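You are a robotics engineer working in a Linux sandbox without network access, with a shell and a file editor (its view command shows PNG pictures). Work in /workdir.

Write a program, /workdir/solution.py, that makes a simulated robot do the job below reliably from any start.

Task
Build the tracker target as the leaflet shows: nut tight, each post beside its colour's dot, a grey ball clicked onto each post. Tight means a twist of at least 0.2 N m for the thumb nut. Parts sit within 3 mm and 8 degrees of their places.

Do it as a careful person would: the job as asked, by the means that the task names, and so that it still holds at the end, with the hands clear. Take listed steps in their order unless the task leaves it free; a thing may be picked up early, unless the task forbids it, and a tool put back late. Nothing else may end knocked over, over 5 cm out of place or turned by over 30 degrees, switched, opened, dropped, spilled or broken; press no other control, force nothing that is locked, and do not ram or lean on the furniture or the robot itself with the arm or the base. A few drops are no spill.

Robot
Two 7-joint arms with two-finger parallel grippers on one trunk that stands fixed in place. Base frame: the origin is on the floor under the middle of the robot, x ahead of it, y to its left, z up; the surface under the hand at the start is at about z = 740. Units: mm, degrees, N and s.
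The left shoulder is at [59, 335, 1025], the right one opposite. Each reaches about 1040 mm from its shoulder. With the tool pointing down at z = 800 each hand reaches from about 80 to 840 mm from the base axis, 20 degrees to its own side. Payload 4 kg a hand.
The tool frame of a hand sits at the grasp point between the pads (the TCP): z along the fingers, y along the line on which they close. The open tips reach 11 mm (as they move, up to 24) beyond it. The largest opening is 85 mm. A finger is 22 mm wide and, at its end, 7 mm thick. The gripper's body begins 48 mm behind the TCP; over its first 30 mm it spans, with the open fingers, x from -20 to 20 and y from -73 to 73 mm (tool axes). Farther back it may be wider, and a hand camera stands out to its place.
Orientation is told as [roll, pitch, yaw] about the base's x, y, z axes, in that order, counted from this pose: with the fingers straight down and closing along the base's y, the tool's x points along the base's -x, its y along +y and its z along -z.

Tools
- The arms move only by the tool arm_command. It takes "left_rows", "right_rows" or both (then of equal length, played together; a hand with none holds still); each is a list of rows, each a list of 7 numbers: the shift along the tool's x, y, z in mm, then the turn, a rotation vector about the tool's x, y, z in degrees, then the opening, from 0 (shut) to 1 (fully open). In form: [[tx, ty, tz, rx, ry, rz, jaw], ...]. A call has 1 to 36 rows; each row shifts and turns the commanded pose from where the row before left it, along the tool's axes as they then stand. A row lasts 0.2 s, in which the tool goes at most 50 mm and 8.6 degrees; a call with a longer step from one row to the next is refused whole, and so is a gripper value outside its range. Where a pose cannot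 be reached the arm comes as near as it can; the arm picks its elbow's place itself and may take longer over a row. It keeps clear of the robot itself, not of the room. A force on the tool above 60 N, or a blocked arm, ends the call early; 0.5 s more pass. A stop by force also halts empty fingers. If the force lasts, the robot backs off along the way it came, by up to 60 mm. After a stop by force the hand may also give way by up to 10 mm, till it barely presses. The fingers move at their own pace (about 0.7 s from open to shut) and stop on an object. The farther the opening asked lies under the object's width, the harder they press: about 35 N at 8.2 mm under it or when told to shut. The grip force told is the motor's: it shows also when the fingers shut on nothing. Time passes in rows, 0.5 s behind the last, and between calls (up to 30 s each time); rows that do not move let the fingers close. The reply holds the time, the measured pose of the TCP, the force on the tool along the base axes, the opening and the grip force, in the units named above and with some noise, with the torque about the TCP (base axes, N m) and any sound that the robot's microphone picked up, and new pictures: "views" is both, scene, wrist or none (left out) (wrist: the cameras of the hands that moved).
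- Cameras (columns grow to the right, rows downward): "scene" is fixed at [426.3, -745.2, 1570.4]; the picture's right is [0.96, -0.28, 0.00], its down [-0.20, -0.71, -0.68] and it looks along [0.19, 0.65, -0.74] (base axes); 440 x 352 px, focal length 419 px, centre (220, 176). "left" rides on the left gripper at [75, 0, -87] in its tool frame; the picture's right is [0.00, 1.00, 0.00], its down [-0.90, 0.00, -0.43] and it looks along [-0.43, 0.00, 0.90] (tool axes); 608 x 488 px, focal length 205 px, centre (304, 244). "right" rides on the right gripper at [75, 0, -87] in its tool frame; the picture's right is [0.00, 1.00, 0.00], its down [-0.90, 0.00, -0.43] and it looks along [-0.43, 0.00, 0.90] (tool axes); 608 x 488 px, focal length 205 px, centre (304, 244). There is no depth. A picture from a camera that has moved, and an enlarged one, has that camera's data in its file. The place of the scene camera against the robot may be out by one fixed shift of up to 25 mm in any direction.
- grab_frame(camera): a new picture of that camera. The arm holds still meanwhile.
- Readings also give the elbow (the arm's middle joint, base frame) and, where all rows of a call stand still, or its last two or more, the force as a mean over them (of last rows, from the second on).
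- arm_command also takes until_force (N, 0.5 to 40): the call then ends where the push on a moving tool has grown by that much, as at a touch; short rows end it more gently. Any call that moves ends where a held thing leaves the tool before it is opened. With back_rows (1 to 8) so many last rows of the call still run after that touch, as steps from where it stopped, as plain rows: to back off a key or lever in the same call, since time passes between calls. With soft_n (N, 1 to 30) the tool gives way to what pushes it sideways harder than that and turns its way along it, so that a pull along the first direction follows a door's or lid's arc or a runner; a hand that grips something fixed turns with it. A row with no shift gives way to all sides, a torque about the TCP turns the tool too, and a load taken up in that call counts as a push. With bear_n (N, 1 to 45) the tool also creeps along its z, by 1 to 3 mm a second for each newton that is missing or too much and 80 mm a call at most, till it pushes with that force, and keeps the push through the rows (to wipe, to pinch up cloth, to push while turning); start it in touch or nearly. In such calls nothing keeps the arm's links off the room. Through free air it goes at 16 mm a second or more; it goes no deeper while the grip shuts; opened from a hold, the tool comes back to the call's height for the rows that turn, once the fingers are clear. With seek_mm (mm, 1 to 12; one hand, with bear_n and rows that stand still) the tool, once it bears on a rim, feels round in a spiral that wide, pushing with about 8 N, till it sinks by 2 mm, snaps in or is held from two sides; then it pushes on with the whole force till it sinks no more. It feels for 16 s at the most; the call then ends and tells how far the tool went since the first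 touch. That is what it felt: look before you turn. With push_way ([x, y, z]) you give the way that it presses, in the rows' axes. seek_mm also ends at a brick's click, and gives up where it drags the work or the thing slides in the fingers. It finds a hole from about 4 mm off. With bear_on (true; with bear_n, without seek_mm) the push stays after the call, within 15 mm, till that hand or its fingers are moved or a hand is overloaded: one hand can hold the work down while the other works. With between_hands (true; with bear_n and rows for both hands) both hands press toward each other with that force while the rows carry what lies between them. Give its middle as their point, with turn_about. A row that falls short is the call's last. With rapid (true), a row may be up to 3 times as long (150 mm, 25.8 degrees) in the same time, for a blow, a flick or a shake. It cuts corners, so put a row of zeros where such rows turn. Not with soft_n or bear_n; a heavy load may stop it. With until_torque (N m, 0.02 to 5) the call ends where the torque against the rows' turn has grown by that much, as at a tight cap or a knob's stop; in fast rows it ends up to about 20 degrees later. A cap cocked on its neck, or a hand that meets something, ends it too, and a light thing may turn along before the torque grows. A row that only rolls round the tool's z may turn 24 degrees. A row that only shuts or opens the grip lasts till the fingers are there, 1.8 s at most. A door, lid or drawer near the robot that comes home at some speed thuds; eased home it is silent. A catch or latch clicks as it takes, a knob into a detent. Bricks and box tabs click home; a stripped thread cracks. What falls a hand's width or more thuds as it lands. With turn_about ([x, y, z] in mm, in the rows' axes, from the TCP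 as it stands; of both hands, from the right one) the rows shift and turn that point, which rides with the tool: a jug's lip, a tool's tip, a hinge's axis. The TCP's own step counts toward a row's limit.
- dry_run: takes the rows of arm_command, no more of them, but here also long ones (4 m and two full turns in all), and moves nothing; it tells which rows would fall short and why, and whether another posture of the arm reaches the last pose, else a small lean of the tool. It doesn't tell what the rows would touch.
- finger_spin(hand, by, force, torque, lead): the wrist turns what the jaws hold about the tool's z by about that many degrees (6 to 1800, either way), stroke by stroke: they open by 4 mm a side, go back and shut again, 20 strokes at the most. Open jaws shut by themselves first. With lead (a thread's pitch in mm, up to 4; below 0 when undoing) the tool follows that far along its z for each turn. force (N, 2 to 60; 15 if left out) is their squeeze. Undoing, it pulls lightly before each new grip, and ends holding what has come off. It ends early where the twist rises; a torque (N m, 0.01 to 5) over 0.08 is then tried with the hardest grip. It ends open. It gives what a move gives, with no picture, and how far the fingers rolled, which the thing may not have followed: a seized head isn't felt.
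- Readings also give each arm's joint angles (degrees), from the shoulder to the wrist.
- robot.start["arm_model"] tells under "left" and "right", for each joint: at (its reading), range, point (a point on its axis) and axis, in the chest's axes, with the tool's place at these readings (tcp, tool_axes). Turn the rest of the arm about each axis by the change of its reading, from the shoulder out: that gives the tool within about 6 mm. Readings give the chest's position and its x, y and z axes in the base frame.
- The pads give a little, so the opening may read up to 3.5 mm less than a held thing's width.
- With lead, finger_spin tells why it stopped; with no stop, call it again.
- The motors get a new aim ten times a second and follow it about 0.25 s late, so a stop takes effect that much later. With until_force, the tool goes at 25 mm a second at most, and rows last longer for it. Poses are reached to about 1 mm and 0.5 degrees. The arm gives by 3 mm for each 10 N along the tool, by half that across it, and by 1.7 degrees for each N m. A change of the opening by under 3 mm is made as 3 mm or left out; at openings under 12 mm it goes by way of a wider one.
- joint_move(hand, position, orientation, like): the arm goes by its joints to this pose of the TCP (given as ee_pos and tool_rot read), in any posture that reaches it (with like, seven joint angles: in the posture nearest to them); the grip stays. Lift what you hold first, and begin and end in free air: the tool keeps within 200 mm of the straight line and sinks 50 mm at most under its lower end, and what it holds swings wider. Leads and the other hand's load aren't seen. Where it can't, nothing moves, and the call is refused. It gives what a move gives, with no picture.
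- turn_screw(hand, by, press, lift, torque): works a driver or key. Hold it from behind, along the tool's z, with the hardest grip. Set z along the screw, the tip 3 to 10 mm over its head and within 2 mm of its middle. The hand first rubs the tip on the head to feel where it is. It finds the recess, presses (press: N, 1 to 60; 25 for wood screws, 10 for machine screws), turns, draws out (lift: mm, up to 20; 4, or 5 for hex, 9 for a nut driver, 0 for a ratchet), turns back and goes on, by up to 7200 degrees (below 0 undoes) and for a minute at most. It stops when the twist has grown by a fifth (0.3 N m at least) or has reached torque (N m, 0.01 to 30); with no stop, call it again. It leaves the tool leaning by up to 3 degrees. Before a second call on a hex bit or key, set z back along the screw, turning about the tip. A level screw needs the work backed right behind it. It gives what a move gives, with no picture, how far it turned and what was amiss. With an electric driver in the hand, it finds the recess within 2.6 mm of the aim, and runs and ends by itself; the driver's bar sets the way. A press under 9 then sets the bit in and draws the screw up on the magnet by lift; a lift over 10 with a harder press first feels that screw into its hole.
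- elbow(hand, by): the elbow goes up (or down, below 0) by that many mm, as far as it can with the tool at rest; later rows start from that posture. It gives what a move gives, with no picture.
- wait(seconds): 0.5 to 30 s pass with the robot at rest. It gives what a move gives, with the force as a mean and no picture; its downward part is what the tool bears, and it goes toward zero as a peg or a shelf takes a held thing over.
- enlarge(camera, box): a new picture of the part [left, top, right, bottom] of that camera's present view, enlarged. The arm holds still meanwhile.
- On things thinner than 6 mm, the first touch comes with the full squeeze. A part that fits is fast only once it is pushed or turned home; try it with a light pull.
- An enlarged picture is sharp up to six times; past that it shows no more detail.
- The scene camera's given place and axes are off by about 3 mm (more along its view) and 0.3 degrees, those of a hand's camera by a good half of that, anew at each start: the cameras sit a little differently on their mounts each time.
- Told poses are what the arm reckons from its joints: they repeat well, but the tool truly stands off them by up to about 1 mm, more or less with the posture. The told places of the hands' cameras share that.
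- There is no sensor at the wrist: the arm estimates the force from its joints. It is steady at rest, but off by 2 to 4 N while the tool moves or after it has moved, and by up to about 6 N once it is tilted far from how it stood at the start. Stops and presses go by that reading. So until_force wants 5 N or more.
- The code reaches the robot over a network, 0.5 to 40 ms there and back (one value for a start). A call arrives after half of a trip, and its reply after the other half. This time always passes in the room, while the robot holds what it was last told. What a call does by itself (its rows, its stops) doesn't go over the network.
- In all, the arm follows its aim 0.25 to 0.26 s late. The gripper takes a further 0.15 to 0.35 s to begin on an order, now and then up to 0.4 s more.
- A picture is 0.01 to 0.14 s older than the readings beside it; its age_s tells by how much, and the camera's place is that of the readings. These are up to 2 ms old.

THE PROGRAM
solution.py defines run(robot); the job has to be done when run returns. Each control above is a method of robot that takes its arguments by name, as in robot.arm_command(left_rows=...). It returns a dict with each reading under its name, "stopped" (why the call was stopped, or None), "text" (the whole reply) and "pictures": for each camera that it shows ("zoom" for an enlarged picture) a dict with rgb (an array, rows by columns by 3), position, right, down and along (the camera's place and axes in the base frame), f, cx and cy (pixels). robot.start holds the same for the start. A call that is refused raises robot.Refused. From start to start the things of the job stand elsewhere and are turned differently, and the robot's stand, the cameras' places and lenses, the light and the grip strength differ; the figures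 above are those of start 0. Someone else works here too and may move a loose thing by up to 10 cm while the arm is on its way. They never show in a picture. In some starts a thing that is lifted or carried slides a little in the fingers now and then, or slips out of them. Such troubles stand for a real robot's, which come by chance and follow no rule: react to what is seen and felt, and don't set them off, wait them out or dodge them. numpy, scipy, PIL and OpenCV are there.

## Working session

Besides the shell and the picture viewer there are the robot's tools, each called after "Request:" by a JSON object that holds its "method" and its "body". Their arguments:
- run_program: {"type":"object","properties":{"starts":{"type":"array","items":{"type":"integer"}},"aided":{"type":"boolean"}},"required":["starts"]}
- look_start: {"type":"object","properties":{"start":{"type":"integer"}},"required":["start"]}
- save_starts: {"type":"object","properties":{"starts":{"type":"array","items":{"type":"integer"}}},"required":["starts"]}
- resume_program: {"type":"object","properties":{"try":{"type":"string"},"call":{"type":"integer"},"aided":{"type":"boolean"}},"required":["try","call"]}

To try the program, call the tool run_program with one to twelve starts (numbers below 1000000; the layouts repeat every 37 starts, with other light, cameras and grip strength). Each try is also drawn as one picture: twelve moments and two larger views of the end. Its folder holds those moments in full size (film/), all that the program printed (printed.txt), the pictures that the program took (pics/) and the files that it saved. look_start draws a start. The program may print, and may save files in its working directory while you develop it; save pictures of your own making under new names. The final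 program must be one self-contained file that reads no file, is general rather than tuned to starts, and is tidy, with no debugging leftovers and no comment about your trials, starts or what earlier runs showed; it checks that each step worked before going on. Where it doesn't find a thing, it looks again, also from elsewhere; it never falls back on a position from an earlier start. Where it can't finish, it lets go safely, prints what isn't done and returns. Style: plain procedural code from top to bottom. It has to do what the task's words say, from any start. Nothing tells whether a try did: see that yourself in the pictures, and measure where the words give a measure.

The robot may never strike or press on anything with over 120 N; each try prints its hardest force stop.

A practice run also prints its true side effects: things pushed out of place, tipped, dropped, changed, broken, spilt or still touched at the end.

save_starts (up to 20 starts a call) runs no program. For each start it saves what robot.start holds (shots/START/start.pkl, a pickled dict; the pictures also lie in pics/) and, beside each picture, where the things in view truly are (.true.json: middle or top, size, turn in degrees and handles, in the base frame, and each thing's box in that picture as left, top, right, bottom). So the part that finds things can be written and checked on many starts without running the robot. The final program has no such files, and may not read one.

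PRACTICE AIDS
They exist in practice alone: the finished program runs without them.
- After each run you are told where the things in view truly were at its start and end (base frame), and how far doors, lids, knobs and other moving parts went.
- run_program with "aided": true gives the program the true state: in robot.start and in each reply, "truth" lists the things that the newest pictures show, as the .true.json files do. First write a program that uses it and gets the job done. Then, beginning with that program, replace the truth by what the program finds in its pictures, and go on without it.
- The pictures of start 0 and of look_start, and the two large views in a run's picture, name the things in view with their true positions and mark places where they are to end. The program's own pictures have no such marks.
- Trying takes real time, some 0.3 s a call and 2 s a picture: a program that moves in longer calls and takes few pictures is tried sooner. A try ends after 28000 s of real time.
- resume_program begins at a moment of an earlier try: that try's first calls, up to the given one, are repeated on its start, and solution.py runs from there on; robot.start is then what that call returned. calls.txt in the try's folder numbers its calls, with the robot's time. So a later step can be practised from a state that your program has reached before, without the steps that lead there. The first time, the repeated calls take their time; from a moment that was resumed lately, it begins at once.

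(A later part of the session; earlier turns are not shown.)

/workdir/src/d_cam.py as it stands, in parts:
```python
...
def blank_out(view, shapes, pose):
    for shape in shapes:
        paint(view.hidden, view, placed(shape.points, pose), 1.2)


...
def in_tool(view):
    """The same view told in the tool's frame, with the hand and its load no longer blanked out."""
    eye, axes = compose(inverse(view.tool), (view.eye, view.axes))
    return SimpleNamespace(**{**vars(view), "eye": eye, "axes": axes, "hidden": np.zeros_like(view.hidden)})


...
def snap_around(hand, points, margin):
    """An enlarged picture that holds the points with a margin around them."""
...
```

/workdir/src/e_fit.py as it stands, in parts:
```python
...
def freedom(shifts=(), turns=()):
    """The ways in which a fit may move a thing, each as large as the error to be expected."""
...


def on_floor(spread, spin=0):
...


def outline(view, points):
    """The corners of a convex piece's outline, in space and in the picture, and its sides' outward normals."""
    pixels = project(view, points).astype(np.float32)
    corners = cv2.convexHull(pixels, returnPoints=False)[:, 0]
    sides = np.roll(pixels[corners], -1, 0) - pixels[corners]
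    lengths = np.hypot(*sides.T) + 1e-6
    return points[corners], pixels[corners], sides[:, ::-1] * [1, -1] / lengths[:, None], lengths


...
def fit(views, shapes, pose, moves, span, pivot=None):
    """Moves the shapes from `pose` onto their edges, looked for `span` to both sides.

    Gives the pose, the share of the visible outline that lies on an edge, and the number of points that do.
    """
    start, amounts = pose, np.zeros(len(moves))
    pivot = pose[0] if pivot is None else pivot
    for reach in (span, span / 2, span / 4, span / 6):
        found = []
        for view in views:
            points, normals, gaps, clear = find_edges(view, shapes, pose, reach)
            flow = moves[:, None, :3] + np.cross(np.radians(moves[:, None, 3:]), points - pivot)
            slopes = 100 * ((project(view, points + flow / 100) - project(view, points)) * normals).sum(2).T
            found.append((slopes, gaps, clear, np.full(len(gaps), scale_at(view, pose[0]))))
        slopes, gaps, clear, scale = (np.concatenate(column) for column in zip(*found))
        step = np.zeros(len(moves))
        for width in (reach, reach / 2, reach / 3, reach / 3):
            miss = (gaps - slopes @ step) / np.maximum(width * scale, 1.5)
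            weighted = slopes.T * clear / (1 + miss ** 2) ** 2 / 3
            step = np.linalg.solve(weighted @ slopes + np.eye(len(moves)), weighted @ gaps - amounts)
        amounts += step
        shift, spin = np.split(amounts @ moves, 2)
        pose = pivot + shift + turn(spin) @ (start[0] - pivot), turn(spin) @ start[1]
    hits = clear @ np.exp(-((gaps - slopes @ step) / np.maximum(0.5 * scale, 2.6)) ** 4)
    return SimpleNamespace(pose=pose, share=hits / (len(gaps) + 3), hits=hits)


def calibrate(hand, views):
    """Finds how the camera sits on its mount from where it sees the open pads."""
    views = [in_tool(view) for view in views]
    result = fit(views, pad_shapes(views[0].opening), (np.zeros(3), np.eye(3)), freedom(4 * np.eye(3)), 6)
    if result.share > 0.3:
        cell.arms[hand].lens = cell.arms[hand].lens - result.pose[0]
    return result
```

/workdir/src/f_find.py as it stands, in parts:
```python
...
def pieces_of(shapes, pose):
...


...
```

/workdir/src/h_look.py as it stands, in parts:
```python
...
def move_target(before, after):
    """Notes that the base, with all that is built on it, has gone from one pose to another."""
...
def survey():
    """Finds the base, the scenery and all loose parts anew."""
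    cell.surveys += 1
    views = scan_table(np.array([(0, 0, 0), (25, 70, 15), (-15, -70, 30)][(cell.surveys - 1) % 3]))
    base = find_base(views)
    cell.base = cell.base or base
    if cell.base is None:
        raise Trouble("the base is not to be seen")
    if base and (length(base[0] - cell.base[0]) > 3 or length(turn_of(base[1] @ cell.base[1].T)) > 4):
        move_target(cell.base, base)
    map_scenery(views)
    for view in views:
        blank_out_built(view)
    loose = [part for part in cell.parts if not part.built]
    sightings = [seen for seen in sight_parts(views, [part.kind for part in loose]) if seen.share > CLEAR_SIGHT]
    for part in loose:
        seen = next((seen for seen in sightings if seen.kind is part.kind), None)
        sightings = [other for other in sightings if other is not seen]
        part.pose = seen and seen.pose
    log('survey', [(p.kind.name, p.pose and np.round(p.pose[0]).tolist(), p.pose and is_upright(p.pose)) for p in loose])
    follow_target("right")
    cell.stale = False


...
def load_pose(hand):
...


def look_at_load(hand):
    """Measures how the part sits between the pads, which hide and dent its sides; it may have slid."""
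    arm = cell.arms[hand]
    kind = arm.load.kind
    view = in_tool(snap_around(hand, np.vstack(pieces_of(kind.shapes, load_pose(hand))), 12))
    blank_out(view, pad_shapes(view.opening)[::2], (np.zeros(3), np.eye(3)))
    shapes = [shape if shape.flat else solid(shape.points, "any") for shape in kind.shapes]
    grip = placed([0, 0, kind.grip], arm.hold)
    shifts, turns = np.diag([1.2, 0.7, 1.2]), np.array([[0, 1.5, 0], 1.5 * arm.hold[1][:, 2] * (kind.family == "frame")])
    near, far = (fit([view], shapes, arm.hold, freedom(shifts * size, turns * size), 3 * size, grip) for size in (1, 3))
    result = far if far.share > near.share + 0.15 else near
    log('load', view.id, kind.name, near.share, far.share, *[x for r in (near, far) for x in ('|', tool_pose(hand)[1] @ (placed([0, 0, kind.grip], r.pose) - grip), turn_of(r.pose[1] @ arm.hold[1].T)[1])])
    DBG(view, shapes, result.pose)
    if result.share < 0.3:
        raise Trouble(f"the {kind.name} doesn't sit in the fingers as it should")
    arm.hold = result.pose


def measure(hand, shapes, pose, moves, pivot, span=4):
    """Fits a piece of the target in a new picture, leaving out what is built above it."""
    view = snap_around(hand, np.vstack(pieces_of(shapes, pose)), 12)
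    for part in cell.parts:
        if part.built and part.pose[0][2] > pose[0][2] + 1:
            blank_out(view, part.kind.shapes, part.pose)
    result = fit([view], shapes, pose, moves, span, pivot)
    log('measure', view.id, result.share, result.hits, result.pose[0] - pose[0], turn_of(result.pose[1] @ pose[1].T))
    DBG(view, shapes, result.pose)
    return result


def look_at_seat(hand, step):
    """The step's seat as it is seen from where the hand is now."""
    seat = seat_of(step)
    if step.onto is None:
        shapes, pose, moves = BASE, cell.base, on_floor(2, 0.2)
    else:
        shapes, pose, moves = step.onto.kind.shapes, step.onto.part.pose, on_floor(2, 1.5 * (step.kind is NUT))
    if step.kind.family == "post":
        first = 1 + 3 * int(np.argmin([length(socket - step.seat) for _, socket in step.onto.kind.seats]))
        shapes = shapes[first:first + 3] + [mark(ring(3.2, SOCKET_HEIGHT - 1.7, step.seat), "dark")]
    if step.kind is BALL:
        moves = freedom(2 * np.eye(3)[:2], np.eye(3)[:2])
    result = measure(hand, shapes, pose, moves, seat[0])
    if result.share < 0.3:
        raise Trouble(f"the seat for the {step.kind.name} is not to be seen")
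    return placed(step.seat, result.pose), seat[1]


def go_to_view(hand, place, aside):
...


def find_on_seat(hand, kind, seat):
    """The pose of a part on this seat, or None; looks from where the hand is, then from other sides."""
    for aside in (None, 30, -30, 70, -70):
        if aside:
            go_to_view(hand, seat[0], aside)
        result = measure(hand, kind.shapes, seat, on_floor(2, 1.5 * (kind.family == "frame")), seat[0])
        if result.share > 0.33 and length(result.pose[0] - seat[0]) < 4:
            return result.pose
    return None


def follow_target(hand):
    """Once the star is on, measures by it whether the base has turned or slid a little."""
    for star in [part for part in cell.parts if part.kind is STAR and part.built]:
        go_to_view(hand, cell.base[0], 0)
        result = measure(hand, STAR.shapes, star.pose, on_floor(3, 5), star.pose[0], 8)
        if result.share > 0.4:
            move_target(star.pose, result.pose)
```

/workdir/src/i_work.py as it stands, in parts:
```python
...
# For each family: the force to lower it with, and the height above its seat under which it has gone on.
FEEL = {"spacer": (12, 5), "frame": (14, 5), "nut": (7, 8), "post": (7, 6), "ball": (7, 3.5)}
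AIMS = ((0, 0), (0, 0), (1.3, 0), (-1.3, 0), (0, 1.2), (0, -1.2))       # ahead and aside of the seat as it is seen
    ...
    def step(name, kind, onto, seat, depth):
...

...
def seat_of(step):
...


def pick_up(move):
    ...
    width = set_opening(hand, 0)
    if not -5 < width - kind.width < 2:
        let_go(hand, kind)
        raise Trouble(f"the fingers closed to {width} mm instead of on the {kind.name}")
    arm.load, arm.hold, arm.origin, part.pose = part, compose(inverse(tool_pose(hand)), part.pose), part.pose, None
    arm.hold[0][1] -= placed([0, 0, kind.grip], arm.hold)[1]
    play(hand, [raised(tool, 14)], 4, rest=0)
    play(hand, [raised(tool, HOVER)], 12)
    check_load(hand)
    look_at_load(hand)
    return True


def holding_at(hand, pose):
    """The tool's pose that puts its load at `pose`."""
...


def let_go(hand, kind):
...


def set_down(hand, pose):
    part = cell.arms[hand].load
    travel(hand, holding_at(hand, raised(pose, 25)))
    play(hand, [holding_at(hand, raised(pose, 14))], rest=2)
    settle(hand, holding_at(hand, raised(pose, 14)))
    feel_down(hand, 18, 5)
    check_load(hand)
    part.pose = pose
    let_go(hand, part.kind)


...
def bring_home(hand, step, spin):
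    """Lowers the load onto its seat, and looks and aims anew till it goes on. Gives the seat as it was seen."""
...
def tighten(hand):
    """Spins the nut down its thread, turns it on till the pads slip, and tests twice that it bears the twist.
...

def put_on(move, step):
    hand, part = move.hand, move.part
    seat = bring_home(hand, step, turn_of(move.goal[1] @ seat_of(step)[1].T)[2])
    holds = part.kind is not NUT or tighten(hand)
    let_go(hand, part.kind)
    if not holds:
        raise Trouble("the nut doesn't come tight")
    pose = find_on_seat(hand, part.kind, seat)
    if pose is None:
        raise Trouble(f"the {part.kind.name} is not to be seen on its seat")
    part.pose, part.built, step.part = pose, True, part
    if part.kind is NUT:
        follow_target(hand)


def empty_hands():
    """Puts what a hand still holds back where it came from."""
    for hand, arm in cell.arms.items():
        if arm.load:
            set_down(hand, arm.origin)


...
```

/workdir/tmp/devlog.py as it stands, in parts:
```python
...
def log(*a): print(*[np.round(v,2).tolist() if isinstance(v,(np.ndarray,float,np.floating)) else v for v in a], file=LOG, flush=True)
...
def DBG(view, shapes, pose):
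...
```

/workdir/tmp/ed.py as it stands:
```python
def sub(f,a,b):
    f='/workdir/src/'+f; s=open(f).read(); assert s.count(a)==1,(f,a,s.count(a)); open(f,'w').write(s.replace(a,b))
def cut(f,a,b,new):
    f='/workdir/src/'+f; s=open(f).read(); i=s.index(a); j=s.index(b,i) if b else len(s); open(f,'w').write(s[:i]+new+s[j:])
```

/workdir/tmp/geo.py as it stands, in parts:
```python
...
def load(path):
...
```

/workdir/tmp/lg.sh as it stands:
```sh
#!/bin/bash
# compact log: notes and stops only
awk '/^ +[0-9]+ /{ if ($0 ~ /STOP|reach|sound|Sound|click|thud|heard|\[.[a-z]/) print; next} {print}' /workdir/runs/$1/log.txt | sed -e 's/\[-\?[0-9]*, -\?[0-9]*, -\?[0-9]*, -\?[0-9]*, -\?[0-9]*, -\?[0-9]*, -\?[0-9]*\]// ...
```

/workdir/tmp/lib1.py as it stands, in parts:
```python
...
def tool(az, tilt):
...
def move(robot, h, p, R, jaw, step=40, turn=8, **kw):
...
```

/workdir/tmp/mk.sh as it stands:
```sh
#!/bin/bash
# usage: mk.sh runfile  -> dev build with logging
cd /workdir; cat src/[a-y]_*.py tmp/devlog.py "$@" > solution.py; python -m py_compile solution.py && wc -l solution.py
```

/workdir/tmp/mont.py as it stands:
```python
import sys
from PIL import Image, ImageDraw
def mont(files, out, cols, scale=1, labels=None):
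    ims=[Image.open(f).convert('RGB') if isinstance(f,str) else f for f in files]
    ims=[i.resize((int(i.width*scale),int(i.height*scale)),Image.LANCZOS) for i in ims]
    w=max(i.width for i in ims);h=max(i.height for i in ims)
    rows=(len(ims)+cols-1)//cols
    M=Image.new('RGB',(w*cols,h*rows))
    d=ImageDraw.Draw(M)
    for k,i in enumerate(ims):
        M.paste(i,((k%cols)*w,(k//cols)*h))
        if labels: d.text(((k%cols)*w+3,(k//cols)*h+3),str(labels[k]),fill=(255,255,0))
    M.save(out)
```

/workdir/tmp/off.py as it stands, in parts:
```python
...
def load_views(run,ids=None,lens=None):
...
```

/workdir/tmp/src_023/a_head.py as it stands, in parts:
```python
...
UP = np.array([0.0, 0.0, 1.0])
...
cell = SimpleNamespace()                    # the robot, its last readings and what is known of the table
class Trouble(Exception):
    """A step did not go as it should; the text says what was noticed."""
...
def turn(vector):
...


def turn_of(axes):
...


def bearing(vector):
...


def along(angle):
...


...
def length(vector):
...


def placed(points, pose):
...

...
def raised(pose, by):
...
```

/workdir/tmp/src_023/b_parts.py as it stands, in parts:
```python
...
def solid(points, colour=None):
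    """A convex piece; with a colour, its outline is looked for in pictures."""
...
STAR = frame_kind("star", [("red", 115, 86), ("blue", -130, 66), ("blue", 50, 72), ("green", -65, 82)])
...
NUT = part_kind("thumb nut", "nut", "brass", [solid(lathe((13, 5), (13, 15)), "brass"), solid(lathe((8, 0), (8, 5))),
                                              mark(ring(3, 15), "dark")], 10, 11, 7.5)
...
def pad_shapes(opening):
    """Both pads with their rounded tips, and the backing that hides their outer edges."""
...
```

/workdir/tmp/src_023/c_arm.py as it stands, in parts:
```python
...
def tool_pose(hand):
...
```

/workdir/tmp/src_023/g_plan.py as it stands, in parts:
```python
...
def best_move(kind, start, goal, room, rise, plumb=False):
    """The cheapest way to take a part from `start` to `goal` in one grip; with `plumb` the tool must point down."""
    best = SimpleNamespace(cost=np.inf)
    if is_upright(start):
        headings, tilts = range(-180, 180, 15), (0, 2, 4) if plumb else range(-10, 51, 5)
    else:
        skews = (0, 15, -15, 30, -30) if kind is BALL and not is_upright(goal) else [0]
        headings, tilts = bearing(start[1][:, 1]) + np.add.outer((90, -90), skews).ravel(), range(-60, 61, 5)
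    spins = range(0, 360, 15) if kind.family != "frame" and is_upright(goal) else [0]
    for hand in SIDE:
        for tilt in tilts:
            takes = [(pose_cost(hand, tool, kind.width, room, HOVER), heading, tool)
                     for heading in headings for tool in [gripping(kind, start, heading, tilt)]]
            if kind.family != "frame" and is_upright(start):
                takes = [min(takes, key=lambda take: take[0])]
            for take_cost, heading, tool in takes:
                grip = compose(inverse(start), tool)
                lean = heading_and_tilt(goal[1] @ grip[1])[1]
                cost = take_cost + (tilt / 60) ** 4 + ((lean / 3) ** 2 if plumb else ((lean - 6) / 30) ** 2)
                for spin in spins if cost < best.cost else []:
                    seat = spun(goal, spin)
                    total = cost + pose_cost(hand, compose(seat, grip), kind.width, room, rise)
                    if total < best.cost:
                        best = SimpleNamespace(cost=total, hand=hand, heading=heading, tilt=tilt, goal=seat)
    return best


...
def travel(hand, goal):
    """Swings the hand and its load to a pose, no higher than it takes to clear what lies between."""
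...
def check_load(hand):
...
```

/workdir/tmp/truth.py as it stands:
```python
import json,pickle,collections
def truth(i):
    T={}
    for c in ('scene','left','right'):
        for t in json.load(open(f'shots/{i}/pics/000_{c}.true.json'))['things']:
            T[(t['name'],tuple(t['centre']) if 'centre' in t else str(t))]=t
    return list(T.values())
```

View /workdir/start0/pics/000_scene.png

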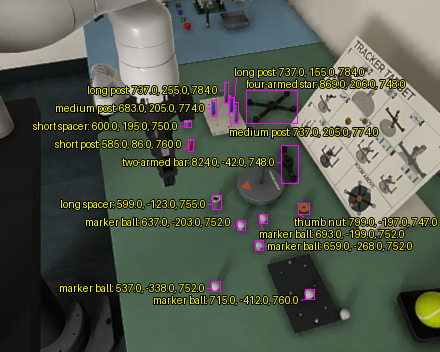

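```bash
cd /workdir; cp -r src tmp/src_024; ls shots | tr '\n' ' '; cat tmp/t_hold2.py | head -40
python - <<'E'
import sys; sys.path.insert(0,'tmp')
from ed import *
sub('g_plan.py','''        headings, tilts = range(-180, 180, 15), (0, 2, 4) if plumb else range(-10, 51, 5)
''','''        hub_flats = bearing(start[1][:, 0]) + np.arange(22.5, 360, 45)
        headings = hub_flats if kind.family == "frame" else range(-180, 180, 15)
        tilts = (0, 2, 4) if plumb else range(-10, 51, 5)
''')
E
(time python tmp/t_plan.py $(seq 0 2 36) > tmp/plan_a.txt) 2>&1 | grep real & (python tmp/t_plan.py $(seq 1 2 35) > tmp/plan_b.txt); wait; cat tmp/plan_a.txt tmp/plan_b.txt
```

```text
0 1 10 11 12 13 14 15 16 17 18 19 2 20 21 22 23 24 25 26 27 28 29 3 30 31 32 33 34 35 36 4 5 6 7 8 9 exec(open('/workdir/tmp/off.py').read())
C=pickle.load(open('tmp/holds.pkl','rb'))
def prep(c):
    v=SimpleNamespace(**vars(c['view'])); v.rgb=v.rgb.astype(np.float32); v.hidden=v.hidden.copy()
    blank_out(v, pad_shapes(v.opening)[::2], (np.zeros(3), np.eye(3))); return v
def shapes_of(kind,var):
    if var=='any': return [s if s.flat else solid(s.points,'any') for s in kind.shapes]
    sh=list(kind.shapes)
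    if kind.family=='spacer': sh[0]=solid(sh[0].points,'any')
    if kind.family=='post': sh[1]=solid(sh[1].points)
    return sh
def trial(var,mode):
    R={}
    for c in C:
        if not c['up']: continue
        kind=KINDS[c['kind']]; v=prep(c); hold=c['hold']; up=hold[1][:,2]; side=np.array([0,1.,0]); ahead=np.cross(up,side); ahead*=np.sign(ahead[0])
        sh=[1*ahead,.7*side]+([1*up] if 'z' in mode else []); tu=([1.5*side] if 't' in mode else [])+([1.5*up] if kind.family=='frame' else [])
        grip=placed([0,0,kind.grip],hold)
        r=fit([v],shapes_of(kind,var),hold,freedom(sh,tu),2.5,grip)
        d=placed([0,0,kind.grip],r.pose)-grip; f=r.pose[0]-hold[0]
        R.setdefault(kind.name,[]).append([d@ahead,d@side,d@up,turn_of(r.pose[1]@hold[1].T)[1],f@ahead,r.share,r.hits])
    print(var,mode)
    for k,a in R.items():
        a=np.array(a); print(f'  {k:13s}{len(a):3d}',' '.join(f'{n}={m:5.2f}±{s:.2f}' for n,m,s in zip(('ahead','side','up','tilt','foot','share'),a.mean(0),a.std(0)) if s>0.005 and n!='side'),f'min {a[:,5].min():.2f} hits {a[:,6].mean():.0f}')
if __name__=='__main__':
  for var in ('any','own'):
    for mode in ('','z','zt'): trial(var,mode)
real	2m30.853s
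0 [725. -95.] sh:l35/1.6 st:l25/2.5 ba:r20/3.3> th:r15/3.6> 8
2 [625. -45.] sh:r40/2.0 th:r15/2.1> ba:r-20/4.3> ba:r-45/1.1> 29
4 [575.   5.] sh:r40/1.8 4
6 [675. -45.] sh:r35/2.0 ba:r20/3.1 ba:r5/1.5 3
8 [625. -45.] sh:r35/2.2 3
10 [ 625. -145.] sh:l35/1.8 3
12 [625.   5.] sh:r35/1.8 st:l-5/2.0 4
14 [ 625. -145.] sh:l40/1.8 4
16 [575.  55.] sh:l35/2.0 re:l15/5.7> re:r-40/3.2 11
18 [675. -45.] sh:l35/1.7 3
20 [ 575. -145.] sh:l35/1.7 4
22 [ 575. -145.] sh:r40/2.1 4
24 [575.   5.] sh:r35/1.8 4
26 [675. -95.] sh:r35/2.1 st:l20/3.0> 8
28 [575. -95.] sh:l40/2.0 4
30 [575. -45.] sh:r35/1.7 4
32 [625.   5.] sh:l5/3.8> sh:r35/1.8 th:l10/3.2> 7
34 [ 575. -145.] sh:l35/3.0 ba:r-40/3.4> 4
36 [625.   5.] sh:l35/1.8 ba:r5/3.1> ba:r-40/1.1> 37
1 [675. -45.] sh:l35/2.9 th:r4/2.6 3
3 [ 575. -145.] sh:l35/3.2 4
5 [625. -45.] sh:r35/2.0 4
7 [625.   5.] sh:l35/2.1 th:r4/2.6 ba:r15/1.6 3
9 [625.   5.] sh:r35/1.8 ba:r45/2.0> 4
11 [575.   5.] sh:l35/3.0 3
13 [ 675. -145.] sh:r35/1.8 st:l25/3.4> 7
15 [625. -95.] sh:r35/2.5 st:l15/1.9 th:r15/2.1> 4
17 [575. -95.] sh:l40/2.0 4
19 [675. -45.] sh:l40/1.8 ba:r15/2.6 3
21 [675. -45.] sh:l40/1.8 st:l15/2.7> th:r25/6.7> 8
23 [625. -95.] sh:l40/1.7 st:l20/2.7 4
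25 [575.   5.] sh:l40/1.8 ba:r0/3.6> ba:r-45/1.1> 41
27 [ 575. -145.] sh:l35/1.7 4
29 [625.  55.] sh:l35/1.9 st:l20/3.2> 6
31 [575. -95.] sh:r35/1.9 4
33 [675.  55.] sh:r35/1.7 st:l20/3.2 th:r4/2.7 4
35 [625.   5.] sh:l35/2.0 ba:r-10/2.9 4
```

```bash
cd /workdir; tmp/lg.sh 024_start16 170 | grep -v 'arm_c.*touch"\]$' | sed -n 1,400p | grep -n -E "TROUBLE|RETRY|PLAN" | head -40; echo; tmp/lg.sh 024_start11 170 | grep -n -E "TROUBLE|RETRY|PLAN" | head -20
```

```text
2:PLAN short spacer on the stem [721.22 394.77 740] left 2 15 35 True [575.37 55.91 756]
10:PLAN star on the stem [701.98 262.6 740] left 0.11 -15 15 True [575.37 55.91 776]
18:PLAN long spacer on the stem [575.05 -69.67 740] right 0.01 30 5 True [575.37 55.91 792]
26:PLAN bar on the stem [736.53 -71.73 740] right 2.78 0 30 True [575.37 55.91 822]
34:PLAN thumb nut tight [650.18 -53.73 740] right 0.04 0 0 True [574.75 57.45 838]
55:PLAN red post on the star [440.56 306.68 740] left 0.01 0 5 True [539.82 135.12 780]
62:RETRY
67:RETRY
72:RETRY
78:PLAN blue post on the star [587.96 355.45 744] left 0.14 45 5 True [531.44 6.75 780]
86:PLAN blue post on the star [534.14 355.03 744] left 0 0 5 True [622.02 110.86 780]
94:PLAN green post on the star [587.41 304.46 744] left 0 0 5 True [608.08 -18.38 780]
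102:PLAN red post on the bar [562.31 259.93 746] left 5.36 -91.01 0 False [430.51 311.25 746]
105:PLAN red post on the bar [430.51 311.25 746] left 2.92 -30 -45 True [522.37 67.19 826]
110:TROUBLE the seat for the red post is not to be seen
114:PLAN red post on the bar [431.07 311.26 746] left 2.93 -30.82 -45 True [522.51 67.11 826]
119:TROUBLE the seat for the red post is not to be seen
124:PLAN red post on the bar [431.61 310.64 746] left 2.92 -29.83 -45 True [522.35 67.01 826]
132:PLAN green post on the bar [588.56 405.56 744] left 0.01 15 5 True [631.45 53.17 826]
137:TROUBLE the seat for the green post is not to be seen
141:PLAN green post on the bar [587.51 405.29 744] left 0.01 15 5 True [631.45 53.25 826]
146:TROUBLE the seat for the green post is not to be seen
150:PLAN green post on the bar [586.92 402.86 744] left 0.01 0 5 True [631.48 53.26 826]
155:TROUBLE the seat for the green post is not to be seen
160:PLAN green post on the bar [587.95 405.1 744] left 0.01 15 5 True [631.61 53.52 826]
165:TROUBLE the seat for the green post is not to be seen
169:PLAN green post on the bar [587.47 405.13 744] left 0.01 15 5 True [631.66 53.27 826]
174:TROUBLE the seat for the green post is not to be seen
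178:PLAN green post on the bar [587.1 403.22 744] left 0.01 0 5 True [631.6 53.39 826]
183:TROUBLE the seat for the green post is not to be seen
187:PLAN green post on the bar [588.09 405.03 744] left 0.01 15 5 True [631.56 53.11 826]
192:TROUBLE the seat for the green post is not to be seen
196:PLAN green post on the bar [587.9 404.99 744] left 0.01 15 5 True [631.46 53.2 826]
201:TROUBLE the seat for the green post is not to be seen
205:PLAN green post on the bar [587.13 403.57 744] left 0.01 0 5 True [631.69 53.19 826]
210:TROUBLE the seat for the green post is not to be seen
215:PLAN green post on the bar [587.85 405.49 744] left 0.01 15 5 True [631.62 53.26 826]
220:TROUBLE the seat for the green post is not to be seen
224:PLAN green post on the bar [587.06 405.16 744] left 0.01 15 5 True [631.43 53.41 826]
229:TROUBLE the seat for the green post is not to be seen

2:PLAN short spacer on the stem [512.06 443.65 740] left 2.97 0 35 True [574.09 4.86 756]
11:PLAN star on the stem [712.93 277.74 740] left 0.05 -15 5 True [574.09 4.86 776]
24:TROUBLE the star is not to be seen on its seat
26:TROUBLE no star is to be seen
28:TROUBLE no star is to be seen
30:TROUBLE no star is to be seen
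32:TROUBLE no star is to be seen
34:TROUBLE no star is to be seen
36:TROUBLE no star is to be seen
38:TROUBLE no star is to be seen
40:TROUBLE no star is to be seen
42:TROUBLE no star is to be seen
44:TROUBLE no star is to be seen
46:TROUBLE no star is to be seen
```

```bash
cd /workdir; python - <<'E'
import sys; sys.path.insert(0,'tmp')
from ed import *
sub('e_fit.py','''def outline(view, points):''','''def nudged(pose, move, pivot):
    return pivot + move[:3] + turn(move[3:]) @ (pose[0] - pivot), turn(move[3:]) @ pose[1]


def outline(view, points):''')
sub('e_fit.py','''        shift, spin = np.split(amounts @ moves, 2)
        pose = pivot + shift + turn(spin) @ (start[0] - pivot), turn(spin) @ start[1]
''','''        pose = nudged(start, amounts @ moves, pivot)
''')
sub('e_fit.py','''def calibrate(hand, views):''','''def search(view, shapes, pose, moves, span, pivot, hops):
    """Fits from `pose` and from poses a hop away; one of those wins only if it is clearly better."""
    near = fit([view], shapes, pose, moves, span, pivot)
    far = max((fit([view], shapes, nudged(pose, hop, pivot), moves, span, pivot + hop[:3]) for hop in hops),
              key=lambda result: result.hits)
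    log('   search', near.share, near.hits, far.hits, 'FAR' if far.hits > 1.2 * near.hits + 2 else '')
    return far if far.hits > 1.2 * near.hits + 2 else near


def calibrate(hand, views):''')
cut('h_look.py','def look_at_load','def look_at_seat','''def look_at_load(hand):
    """Measures how the part sits between the pads, where it may have slid or tipped; tells whether that worked."""
    arm = cell.arms[hand]
    kind = arm.load.kind
    view = in_tool(snap_around(hand, np.vstack(pieces_of(kind.shapes, load_pose(hand))), 12))
    blank_out(view, pad_shapes(view.opening)[::2], (np.zeros(3), np.eye(3)))
    shapes = [shape if shape.flat else solid(shape.points, "any") for shape in kind.shapes]
    if kind.family == "post":
        shapes[:2] = kind.shapes[0], solid(kind.shapes[1].points)
    down, grip = -UP @ view.tool[1], placed([0, 0, kind.grip], arm.hold)
    moves = freedom([*0.7 * np.eye(3), 1.5 * down], [[0, 1.5, 0], 1.5 * arm.hold[1][:, 2] * (kind.family == "frame")])
    hops = [np.array([*slide * down, 0, tip, 0]) for slide in (0, 4, 8) for tip in (0, 8, -8) if slide or tip]
    result = search(view, shapes, arm.hold, moves, 3, grip, hops)
    log('load', view.id, kind.name, result.share, tool_pose(hand)[1] @ (placed([0, 0, kind.grip], result.pose) - grip), turn_of(result.pose[1] @ arm.hold[1].T))
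    DBG(view, shapes, result.pose)
    if result.share > 0.3:
        arm.hold = result.pose
    return result.share > 0.3


def measure(hand, shapes, pose, moves, pivot, spin=0):
    """Fits a piece of the target in a new picture, leaving out what is built above it; it may have spun so far."""
    view = snap_around(hand, np.vstack(pieces_of(shapes, pose)), 12)
    for part in cell.parts:
        if part.built and part.pose[0][2] > pose[0][2] + 1:
            blank_out(view, part.kind.shapes, part.pose)
    result = search(view, shapes, pose, moves, 4, pivot, np.vstack([on_floor(4, spin), -on_floor(4, spin)]))
    log('measure', view.id, result.share, result.hits, result.pose[0] - pose[0], turn_of(result.pose[1] @ pose[1].T))
    DBG(view, shapes, result.pose)
    return result


''')
cut('h_look.py','def find_on_seat',None,'''def find_on_seat(hand, kind, seat):
    """The pose of a part on this seat, or None; looks from where the hand is, then from other sides."""
    keyed = kind.family == "frame"
    for aside in (None, 30, -30, 70, -70):
        if aside:
            go_to_view(hand, seat[0], aside)
        result = measure(hand, kind.shapes, seat, on_floor(2, 1.5 * keyed), seat[0], 5 * keyed)
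        if result.share > 0.33 and length(result.pose[0] - seat[0]) < 7:
            return result.pose
    return None


def follow_target(hand):
    """Once the star is on, measures by it whether the base has turned or slid a little."""
    for star in [part for part in cell.parts if part.kind is STAR and part.built]:
        go_to_view(hand, cell.base[0], 0)
        result = measure(hand, STAR.shapes, star.pose, on_floor(3, 3), star.pose[0], 6)
        if result.share > 0.4:
            slid = length(result.pose[0] - star.pose[0]) > 5
            move_target(star.pose, result.pose if slid else (star.pose[0], result.pose[1]))
''')
sub('h_look.py','> 3 or length(turn_of(base[1] @ cell.base[1].T)) > 4)','> 5 or length(turn_of(base[1] @ cell.base[1].T)) > 5)')
sub('i_work.py','''    check_load(hand)
    look_at_load(hand)
    return True
''','''    check_load(hand)
    return True
''')
sub('i_work.py','''    travel(hand, holding_at(hand, raised(pose, 25)))
''','''    travel(hand, holding_at(hand, raised(pose, 25)))
    look_at_load(hand)
''')
sub('i_work.py','''        look_at_load(hand)
        seat = look_at_seat''','''        if not look_at_load(hand):
            raise Trouble(f"the {kind.name} doesn't sit in the fingers as it should")
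        seat = look_at_seat''')
cut('i_work.py','def put_on','def empty_hands','''def put_on(move, step):
    """Seats the load; it counts as on if it is seen there, or if it was felt to go on and lies nowhere else."""
    hand, kind = move.hand, step.kind
    seat = bring_home(hand, step, turn_of(move.goal[1] @ seat_of(step)[1].T)[2])
    holds = kind is not NUT or tighten(hand)
    let_go(hand, kind)
    if not holds:
        raise Trouble("the nut doesn't come tight")
    seen = find_on_seat(hand, kind, seat)
    if seen is None:
        survey()
    step.part = next((part for part in cell.parts if part.kind is kind and part.pose is None), None)
    if step.part is None:
        raise Trouble(f"the {kind.name} has come off its seat")
    step.part.pose, step.part.built = (seat_of(step)[0], (seen or seat)[1]), True
    if kind is NUT:
        follow_target(hand)


''')
sub('i_work.py','"frame": (14, 5)','"frame": (11, 5)')
E
grep -n "in_tool" src/*.py
```

```text
src/d_cam.py:82:def in_tool(view):
src/e_fit.py:99:    views = [in_tool(view) for view in views]
src/h_look.py:108:    view = in_tool(snap_around(hand, np.vstack(pieces_of(kind.shapes, load_pose(hand))), 12))
```

```bash
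cd /workdir; sed -i 's/"frame": (11, 5)/"frame": (12, 5)/' src/i_work.py; cat > tmp/t_search.py <<'E'
exec(open('/workdir/tmp/off.py').read())
import re,ast,time
log=lambda *a:None
rng=np.random.default_rng(0)
for run in sys.argv[1:]:
    L=[l for l in open(f'runs/{run}/log.txt') if l.startswith('measure')]
    F={f['id']:f for f in pickle.load(open(f'runs/{run}/fits.pkl','rb'))}
    ids=[int(l.split()[1]) for l in L]
    out=[];bad=[]
    t0=time.time()
    for l,i in zip(L,ids):
        if len(out)+len(bad)>45: break
        v=load_views(run,[i])[0]; f=F[i]; v.eye,v.axes=f['eye'],f['axes']; v.hidden=np.unpackbits(f['hidden']).reshape(v.hidden.shape)
        share=float(l.split()[2]); d,t=[np.array(ast.literal_eval(x)) for x in re.findall(r'\[.*?\]',l)]
        sh=f['shapes']; frame=len(sh)>=7; pose=f['pose']
        hops=np.vstack([on_floor(4,5*frame),-on_floor(4,5*frame)])
        if share<0.35:
            p0=(pose[0]-d,turn(-t)@pose[1]); r=search(v,sh,p0,on_floor(2,1.5*frame),4,p0[0],hops)
            bad.append(f'{i}:n{len(sh)} {share:.2f}->{r.share:.2f} {np.round(r.pose[0]-p0[0],1)[:2]} {turn_of(r.pose[1]@p0[1].T)[2]:.1f}'); continue
        e=[]
        for mag in (0,3,5):
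            p0=nudged(pose,np.r_[mag*along(rng.uniform(0,360)),0,0,frame*mag*rng.choice([-1,1])],pose[0])
            r=search(v,sh,p0,on_floor(2,1.5*frame),4,p0[0],hops); e.append(length(r.pose[0]-pose[0]))
        out.append(e)
        if max(e)>1.2: print('  ',run,i,len(sh),share,np.round(e,1))
    print(run,len(out),np.round(np.median(out,0),2),np.round(np.max(out,0),1),round(time.time()-t0)); print('\n'.join(bad[:12]))
E
python tmp/t_search.py 024_start11 024_start16 & python tmp/t_search.py 024_start5 024_start8 > tmp/o2.txt; wait; cat tmp/o2.txt
```

```text
024_start11 3 [0.01 0.03 0.03] [0. 0. 0.] 2
85:n13 0.12->0.92 [0.4 0.1] 5.8
87:n13 0.19->0.94 [0.1 0.3] 5.8
89:n13 0.16->0.90 [-0.1 -0.1] 5.8
91:n13 0.33->0.95 [-0.   0.4] 5.8
93:n13 0.18->0.88 [ 0.1 -0. ] 5.8
024_start16 35 [0.01 0.01 0.02] [0.1 0.1 0.1] 18
310:n4 0.12->0.73 [ 2.2 -4.2] 0.0
367:n4 0.10->0.73 [ 2.2 -4.2] 0.0
442:n4 0.08->0.65 [ 1.3 -4.7] 0.0
498:n4 0.08->0.65 [ 1.2 -5. ] 0.0
553:n4 0.11->0.65 [ 1.1 -5.1] 0.0
608:n4 0.09->0.65 [ 1.1 -5.3] 0.0
664:n4 0.08->0.65 [ 0.7 -5.1] 0.0
719:n4 0.11->0.65 [ 1.2 -5.1] 0.0
775:n4 0.10->0.65 [ 0.9 -4.9] -0.0
831:n4 0.12->0.66 [ 1.1 -5. ] -0.0
887:n4 0.10->0.65 [ 1.1 -4.9] 0.0
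024_start5 45 [0.01 0.01 0.01] [0.1 0.1 0.1] 11

024_start8 46 [0.01 0.01 0.01] [0.  0.  0.2] 11
```

```bash
cd /workdir; python - <<'E'
import sys; sys.path.insert(0,'tmp')
from ed import *
cut('h_look.py','def follow_target',None,'''def follow_target(hand):
    """Measures by the star whether the base has turned or slid a little, and then how the bar stands over it."""
    for frame in [part for part in cell.parts if part.kind.family == "frame" and part.built]:
        go_to_view(hand, cell.base[0], 0)
        result = measure(hand, frame.kind.shapes, frame.pose, on_floor(3, 3), frame.pose[0], 6)
        if result.share > 0.4:
            pose = result.pose if length(result.pose[0] - frame.pose[0]) > 5 else (frame.pose[0], result.pose[1])
            if frame.kind is STAR:
                move_target(frame.pose, pose)
            frame.pose = pose
''')
E
tmp/mk.sh; cat tmp/cfg.py
```

```text
1400 solution.py
LIMIT=17
```

Request:
{"method": "run_program", "body": {"starts": [38,40,41,43,48,53]}}

```text
start 38: the program ran to its end; ended at 1051 s after 451 calls; force stops 0; side effects: none; picture: runs/025_start38/film.png
truly, at the start (base frame, mm): short spacer middle [523.0, 311.0, 750.0], turned -24.0 degrees; four-armed star middle [828.0, 98.0, 748.0], turned -90.0 degrees; long spacer middle [815.0, -307.0, 755.0], turned -43.0 degrees; two-armed bar middle [629.0, -203.0, 748.0], turned -17.0 degrees; long post middle [687.0, 305.0, 784.0], turned -90.0 degrees; medium post middle [633.0, 255.0, 774.0], turned -90.0 degrees; short post middle [490.0, 92.0, 760.0], turned -80.0 degrees; medium post middle [687.0, 255.0, 774.0], turned -90.0 degrees; long post middle [687.0, 205.0, 784.0], turned -90.0 degrees; short post middle [652.0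, 340.0, 760.0], turned -123.0 degrees; thumb nut middle [779.0, -179.0, 747.0], turned 16.0 degrees; marker ball middle [555.0, -283.0, 752.0], turned 65.0 degrees; marker ball middle [515.0, -260.0, 752.0], turned 165.0 degrees; marker ball middle [568.0, -334.0, 752.0], turned -153.0 degrees; marker ball middle [697.0, -236.0, 752.0], turned -97.0 degrees; marker ball middle [769.0, -223.0, 752.0], turned -75.0 degrees
truly, at the end (base frame, mm): short spacer middle [675.0, -45.0, 766.0], turned -53.0 degrees; four-armed star middle [677.0, -43.0, 784.0], turned -90.0 degrees; long spacer middle [675.0, -45.0, 807.0], turned 2.0 degrees; two-armed bar middle [678.0, -44.0, 830.0], turned -90.0 degrees; long post middle [733.0, -50.0, 866.0], turned -121.0 degrees; medium post middle [722.0, 10.0, 810.0], turned -105.0 degrees; short post middle [623.0, -37.0, 846.0], turned -96.0 degrees; medium post middle [633.0, -96.0, 810.0], turned -59.0 degrees; long post middle [710.0, -119.0, 820.0], turned -105.0 degrees; short post middle [639.0, 33.0, 800.0], turned -62.0 degrees; thumb nut middle [675.0, -45.0, 845.0], turned -33.0 degrees; marker ball middle [633.0, -96.0, 847.0], turned 96.0 degrees; marker ball middle [722.0, 10.0, 847.0], turned -165.0 degrees; marker ball middle [639.0, 33.0, 827.0], turned -123.0 degrees; marker ball middle [733.0, -50.0, 913.0], turned -38.0 degrees; marker ball middle [710.0, -119.0, 867.0], turned -75.0 degrees
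The tracker target is built.

start 40: the program ran to its end; ended at 2233 s after 928 calls; force stops 0; side effects: none; picture: runs/025_start40/film.png
truly, at the start (base frame, mm): short spacer middle [343.0, -30.0, 750.0], turned -30.0 degrees; four-armed star middle [705.0, 137.0, 748.0], turned 22.0 degrees; long spacer middle [712.0, -205.0, 755.0], turned -19.0 degrees; two-armed bar middle [396.0, -236.0, 748.0], turned -172.0 degrees; long post middle [587.0, 205.0, 784.0], turned -90.0 degrees; medium post middle [533.0, 155.0, 774.0], turned -90.0 degrees; short post middle [468.0, -32.0, 760.0], turned -48.0 degrees; medium post middle [587.0, 155.0, 774.0], turned -90.0 degrees; long post middle [587.0, 105.0, 784.0], turned -90.0 degrees; short post middle [359.0, 80.0, 760.0], turned -81.0 degrees; thumb nut middle [609.0, -252.0, 747.0], turned 25.0 degrees; marker ball middle [458.0, -336.0, 752.0], turned -53.0 degrees; marker ball middle [411.0, -413.0, 752.0], turned -29.0 degrees; marker ball middle [421.0, -498.0, 752.0], turned -135.0 degrees; marker ball middle [587.0, -395.0, 760.0], turned -90.0 degrees; marker ball middle [587.0, -445.0, 760.0], turned -90.0 degrees
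truly, at the end (base frame, mm): short spacer middle [576.0, -145.0, 766.0], turned -15.0 degrees; four-armed star middle [577.0, -143.0, 784.0], turned -90.0 degrees; long spacer middle [576.0, -145.0, 807.0], turned -23.0 degrees; two-armed bar middle [578.0, -144.0, 830.0], turned -90.0 degrees; long post middle [632.0, -150.0, 866.0], turned -121.0 degrees; short post middle [540.0, -67.0, 800.0], turned -49.0 degrees; medium post middle [622.0, -90.0, 810.0], turned -121.0 degrees; long post middle [609.0, -220.0, 820.0], turned -121.0 degrees; short post middle [524.0, -137.0, 846.0], turned -83.0 degrees; thumb nut middle [575.0, -145.0, 845.0], turned 87.0 degrees; marker ball middle [540.0, -67.0, 827.0], turned -23.0 degrees; marker ball middle [532.0, -196.0, 847.0], turned -1.0 degrees; marker ball middle [609.0, -220.0, 867.0], turned -91.0 degrees; marker ball middle [524.0, -137.0, 873.0], turned -72.0 degrees; marker ball middle [587.0, -445.0, 760.0], turned -90.0 degrees; marker ball middle [621.0, -90.0, 847.0], turned 90.0 degrees
ball on the blue post on the star: the ball is not where it was seen
ball on the blue post on the star: the ball is not where it was seen
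ball on the green post on the bar: the ball is not where it was seen
ball on the green post on the bar: the ball is not where it was seen
ball on the green post on the bar: the ball is not where it was seen
ball on the green post on the bar: the ball is not where it was seen
ball on the green post on the bar: the ball is not where it was seen
ball on the green post on the bar: the ball is not where it was seen
ball on the green post on the bar: the ball is not where it was seen
ball on the green post on the bar: the ball is not where it was seen
ball on the green post on the bar: the ball is not where it was seen
ball on the green post on the bar: the ball is not where it was seen
ball on the green post on the bar: the ball is not where it was seen
ball on the green post on the bar: the ball is not where it was seen
Not done: ball on the green post on the bar

start 41: the program ran to its end; ended at 1175 s after 495 calls; force stops 0; side effects: none; picture: runs/025_start41/film.png
truly, at the start (base frame, mm): short spacer middle [435.0, 161.0, 750.0], turned -177.0 degrees; four-armed star middle [743.0, 303.0, 748.0], turned -78.0 degrees; long spacer middle [445.0, 48.0, 755.0], turned 145.0 degrees; two-armed bar middle [729.0, -31.0, 748.0], turned -172.0 degrees; long post middle [587.0, 355.0, 784.0], turned -90.0 degrees; medium post middle [533.0, 305.0, 774.0], turned -90.0 degrees; short post middle [625.0, 168.0, 760.0], turned 62.0 degrees; medium post middle [587.0, 305.0, 774.0], turned -90.0 degrees; long post middle [587.0, 255.0, 784.0], turned -90.0 degrees; short post middle [533.0, 415.0, 760.0], turned 48.0 degrees; thumb nut middle [669.0, -157.0, 747.0], turned -6.0 degrees; marker ball middle [427.0, -169.0, 752.0], turned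 29.0 degrees; marker ball middle [381.0, -237.0, 752.0], turned 120.0 degrees; marker ball middle [423.0, -363.0, 752.0], turned -57.0 degrees; marker ball middle [653.0, -203.0, 752.0], turned 145.0 degrees; marker ball middle [563.0, -288.0, 760.0], turned 80.0 degrees
truly, at the end (base frame, mm): short spacer middle [575.0, 5.0, 766.0], turned 160.0 degrees; four-armed star middle [577.0, 7.0, 784.0], turned -90.0 degrees; long spacer middle [575.0, 6.0, 807.0], turned 146.0 degrees; two-armed bar middle [578.0, 5.0, 830.0], turned -90.0 degrees; long post middle [633.0, 0.0, 866.0], turned -120.0 degrees; medium post middle [621.0, 60.0, 810.0], turned -120.0 degrees; short post middle [539.0, 84.0, 800.0], turned 47.0 degrees; medium post middle [532.0, -45.0, 810.0], turned -90.0 degrees; long post middle [609.0, -69.0, 820.0], turned -105.0 degrees; short post middle [524.0, 12.0, 846.0], turned 3.0 degrees; thumb nut middle [575.0, 5.0, 845.0], turned -39.0 degrees; marker ball middle [633.0, 0.0, 913.0], turned 28.0 degrees; marker ball middle [524.0, 12.0, 873.0], turned 150.0 degrees; marker ball middle [609.0, -69.0, 867.0], turned -27.0 degrees; marker ball middle [621.0, 60.0, 847.0], turned 176.0 degrees; marker ball middle [532.0, -45.0, 847.0], turned 109.0 degrees
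ball on the red post on the bar: joint_move was refused (it found no way there; nothing moved)
The tracker target is built.

start 43: the program ran to its end; ended at 1160 s after 511 calls; force stops 0; side effects: none; picture: runs/025_start43/film.png
truly, at the start (base frame, mm): short spacer middle [524.0, 213.0, 750.0], turned -25.0 degrees; four-armed star middle [783.0, 264.0, 748.0], turned -83.0 degrees; long spacer middle [790.0, 133.0, 755.0], turned -2.0 degrees; two-armed bar middle [837.0, -273.0, 748.0], turned 116.0 degrees; long post middle [687.0, 305.0, 784.0], turned -90.0 degrees; medium post middle [633.0, 255.0, 774.0], turned -90.0 degrees; short post middle [542.0, 120.0, 760.0], turned 122.0 degrees; medium post middle [687.0, 255.0, 774.0], turned -90.0 degrees; long post middle [687.0, 205.0, 784.0], turned -90.0 degrees; short post middle [595.0, 271.0, 760.0], turned -126.0 degrees; thumb nut middle [533.0, -207.0, 747.0], turned 97.0 degrees; marker ball middle [465.0, -260.0, 752.0], turned -163.0 degrees; marker ball middle [425.0, -247.0, 752.0], turned -82.0 degrees; marker ball middle [575.0, -298.0, 752.0], turned 72.0 degrees; marker ball middle [687.0, -295.0, 760.0], turned -90.0 degrees; marker ball middle [644.0, -308.0, 760.0], turned -18.0 degrees
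truly, at the end (base frame, mm): short spacer middle [675.0, -45.0, 766.0], turned -39.0 degrees; four-armed star middle [677.0, -43.0, 784.0], turned -90.0 degrees; long spacer middle [675.0, -45.0, 807.0], turned -30.0 degrees; two-armed bar middle [678.0, -45.0, 830.0], turned -90.0 degrees; medium post middle [633.0, -96.0, 810.0], turned -110.0 degrees; short post middle [624.0, -38.0, 846.0], turned 106.0 degrees; medium post middle [721.0, 11.0, 810.0], turned -60.0 degrees; long post middle [733.0, -50.0, 866.0], turned -105.0 degrees; short post middle [638.0, 33.0, 800.0], turned -155.0 degrees; thumb nut middle [675.0, -45.0, 845.0], turned 77.0 degrees; marker ball middle [710.0, -119.0, 867.0], turned -162.0 degrees; marker ball middle [624.0, -38.0, 873.0], turned -70.0 degrees; marker ball middle [638.0, 33.0, 827.0], turned 104.0 degrees; marker ball middle [633.0, -96.0, 847.0], turned -74.0 degrees; marker ball middle [733.0, -50.0, 913.0], turned 13.0 degrees; marker ball middle [721.0, 11.0, 847.0], turned -74.0 degrees
bar on the stem: the bar is no longer between the fingers
The tracker target is built.

start 48: the program ran to its end; ended at 1289 s after 533 calls; force stops 0; side effects: none; picture: runs/025_start48/film.png
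truly, at the start (base frame, mm): short spacer middle [512.0, 444.0, 750.0], turned -138.0 degrees; four-armed star middle [716.0, 279.0, 748.0], turned -95.0 degrees; long spacer middle [456.0, -441.0, 755.0], turned 128.0 degrees; two-armed bar middle [717.0, 95.0, 748.0], turned 164.0 degrees; long post middle [587.0, 355.0, 784.0], turned -90.0 degrees; medium post middle [533.0, 305.0, 774.0], turned -90.0 degrees; short post middle [554.0, 146.0, 760.0], turned -116.0 degrees; medium post middle [587.0, 305.0, 774.0], turned -90.0 degrees; long post middle [587.0, 255.0, 784.0], turned -90.0 degrees; short post middle [345.0, 305.0, 760.0], turned 115.0 degrees; thumb nut middle [697.0, -85.0, 747.0], turned 91.0 degrees; marker ball middle [448.0, -89.0, 752.0], turned -121.0 degrees; marker ball middle [533.0, -295.0, 760.0], turned -90.0 degrees; marker ball middle [551.0, -353.0, 760.0], turned 143.0 degrees; marker ball middle [710.0, -253.0, 752.0], turned 12.0 degrees; marker ball middle [688.0, -341.0, 752.0], turned -166.0 degrees
truly, at the end (base frame, mm): short spacer middle [576.0, 5.0, 766.0], turned 111.0 degrees; four-armed star middle [577.0, 7.0, 784.0], turned -90.0 degrees; two-armed bar middle [578.0, 5.0, 830.0], turned -90.0 degrees; long post middle [633.0, 0.0, 866.0], turned -120.0 degrees; medium post middle [532.0, -45.0, 810.0], turned -135.0 degrees; short post middle [540.0, 83.0, 800.0], turned -117.0 degrees; medium post middle [622.0, 60.0, 810.0], turned -75.0 degrees; long post middle [609.0, -70.0, 820.0], turned -106.0 degrees; short post middle [524.0, 12.0, 846.0], turned 86.0 degrees; thumb nut middle [575.0, 5.0, 845.0], turned 46.0 degrees; marker ball middle [524.0, 12.0, 873.0], turned -106.0 degrees; marker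 ball middle [633.0, 0.0, 913.0], turned -60.0 degrees; marker ball middle [609.0, -70.0, 867.0], turned 172.0 degrees; marker ball middle [532.0, -45.0, 847.0], turned 73.0 degrees; marker ball middle [622.0, 60.0, 847.0], turned -150.0 degrees; marker ball middle [540.0, 83.0, 827.0], turned 155.0 degrees
short spacer on the stem: the short spacer is no longer between the fingers
long spacer on the stem: the long spacer is no longer between the fingers
The tracker target is built.

start 53: the program ran to its end; ended at 2129 s after 927 calls; force stops 0; side effects: none; picture: runs/025_start53/film.png
truly, at the start (base frame, mm): short spacer middle [720.0, 395.0, 750.0], turned -76.0 degrees; four-armed star middle [702.0, 264.0, 748.0], turned -76.0 degrees; long spacer middle [575.0, -71.0, 755.0], turned 108.0 degrees; two-armed bar middle [737.0, -77.0, 748.0], turned -179.0 degrees; long post middle [587.0, 405.0, 784.0], turned -90.0 degrees; medium post middle [533.0, 355.0, 774.0], turned -90.0 degrees; short post middle [561.0, 239.0, 746.0], turned -1.0 degrees; medium post middle [587.0, 355.0, 774.0], turned -90.0 degrees; long post middle [587.0, 305.0, 784.0], turned -90.0 degrees; short post middle [441.0, 307.0, 760.0], turned 17.0 degrees; thumb nut middle [650.0, -55.0, 747.0], turned -114.0 degrees; marker ball middle [463.0, -12.0, 752.0], turned -107.0 degrees; marker ball middle [451.0, -94.0, 752.0], turned 28.0 degrees; marker ball middle [559.0, -206.0, 760.0], turned 43.0 degrees; marker ball middle [500.0, -134.0, 752.0], turned -100.0 degrees; marker ball middle [653.0, -125.0, 752.0], turned 2.0 degrees
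truly, at the end (base frame, mm): short spacer middle [575.0, 55.0, 766.0], turned -107.0 degrees; four-armed star middle [577.0, 57.0, 784.0], turned -90.0 degrees; long spacer middle [575.0, 55.0, 807.0], turned 119.0 degrees; two-armed bar middle [578.0, 55.0, 830.0], turned -90.0 degrees; long post middle [632.0, 49.0, 866.0], turned -135.0 degrees; medium post middle [622.0, 110.0, 810.0], turned -82.0 degrees; short post middle [523.0, 62.0, 846.0], turned 53.0 degrees; medium post middle [532.0, 5.0, 810.0], turned -164.0 degrees; long post middle [609.0, -19.0, 820.0], turned -120.0 degrees; short post middle [539.0, 133.0, 800.0], turned 3.0 degrees; thumb nut middle [575.0, 55.0, 845.0], turned -126.0 degrees; marker ball middle [632.0, 49.0, 913.0], turned -119.0 degrees; marker ball middle [609.0, -19.0, 867.0], turned 28.0 degrees; marker ball middle [523.0, 62.0, 873.0], turned 73.0 degrees; marker ball middle [532.0, 5.0, 847.0], turned -84.0 degrees; marker ball middle [539.0, 133.0, 827.0], turned 32.0 degrees
star on the stem: the star is no longer between the fingers
blue post on the star: the blue post is no longer between the fingers
blue post on the star: the blue post has come off its seat
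red post on the bar: the red post has come off its seat
ball on the green post on the bar: the ball doesn't go onto its seat
The tracker target is built.
```

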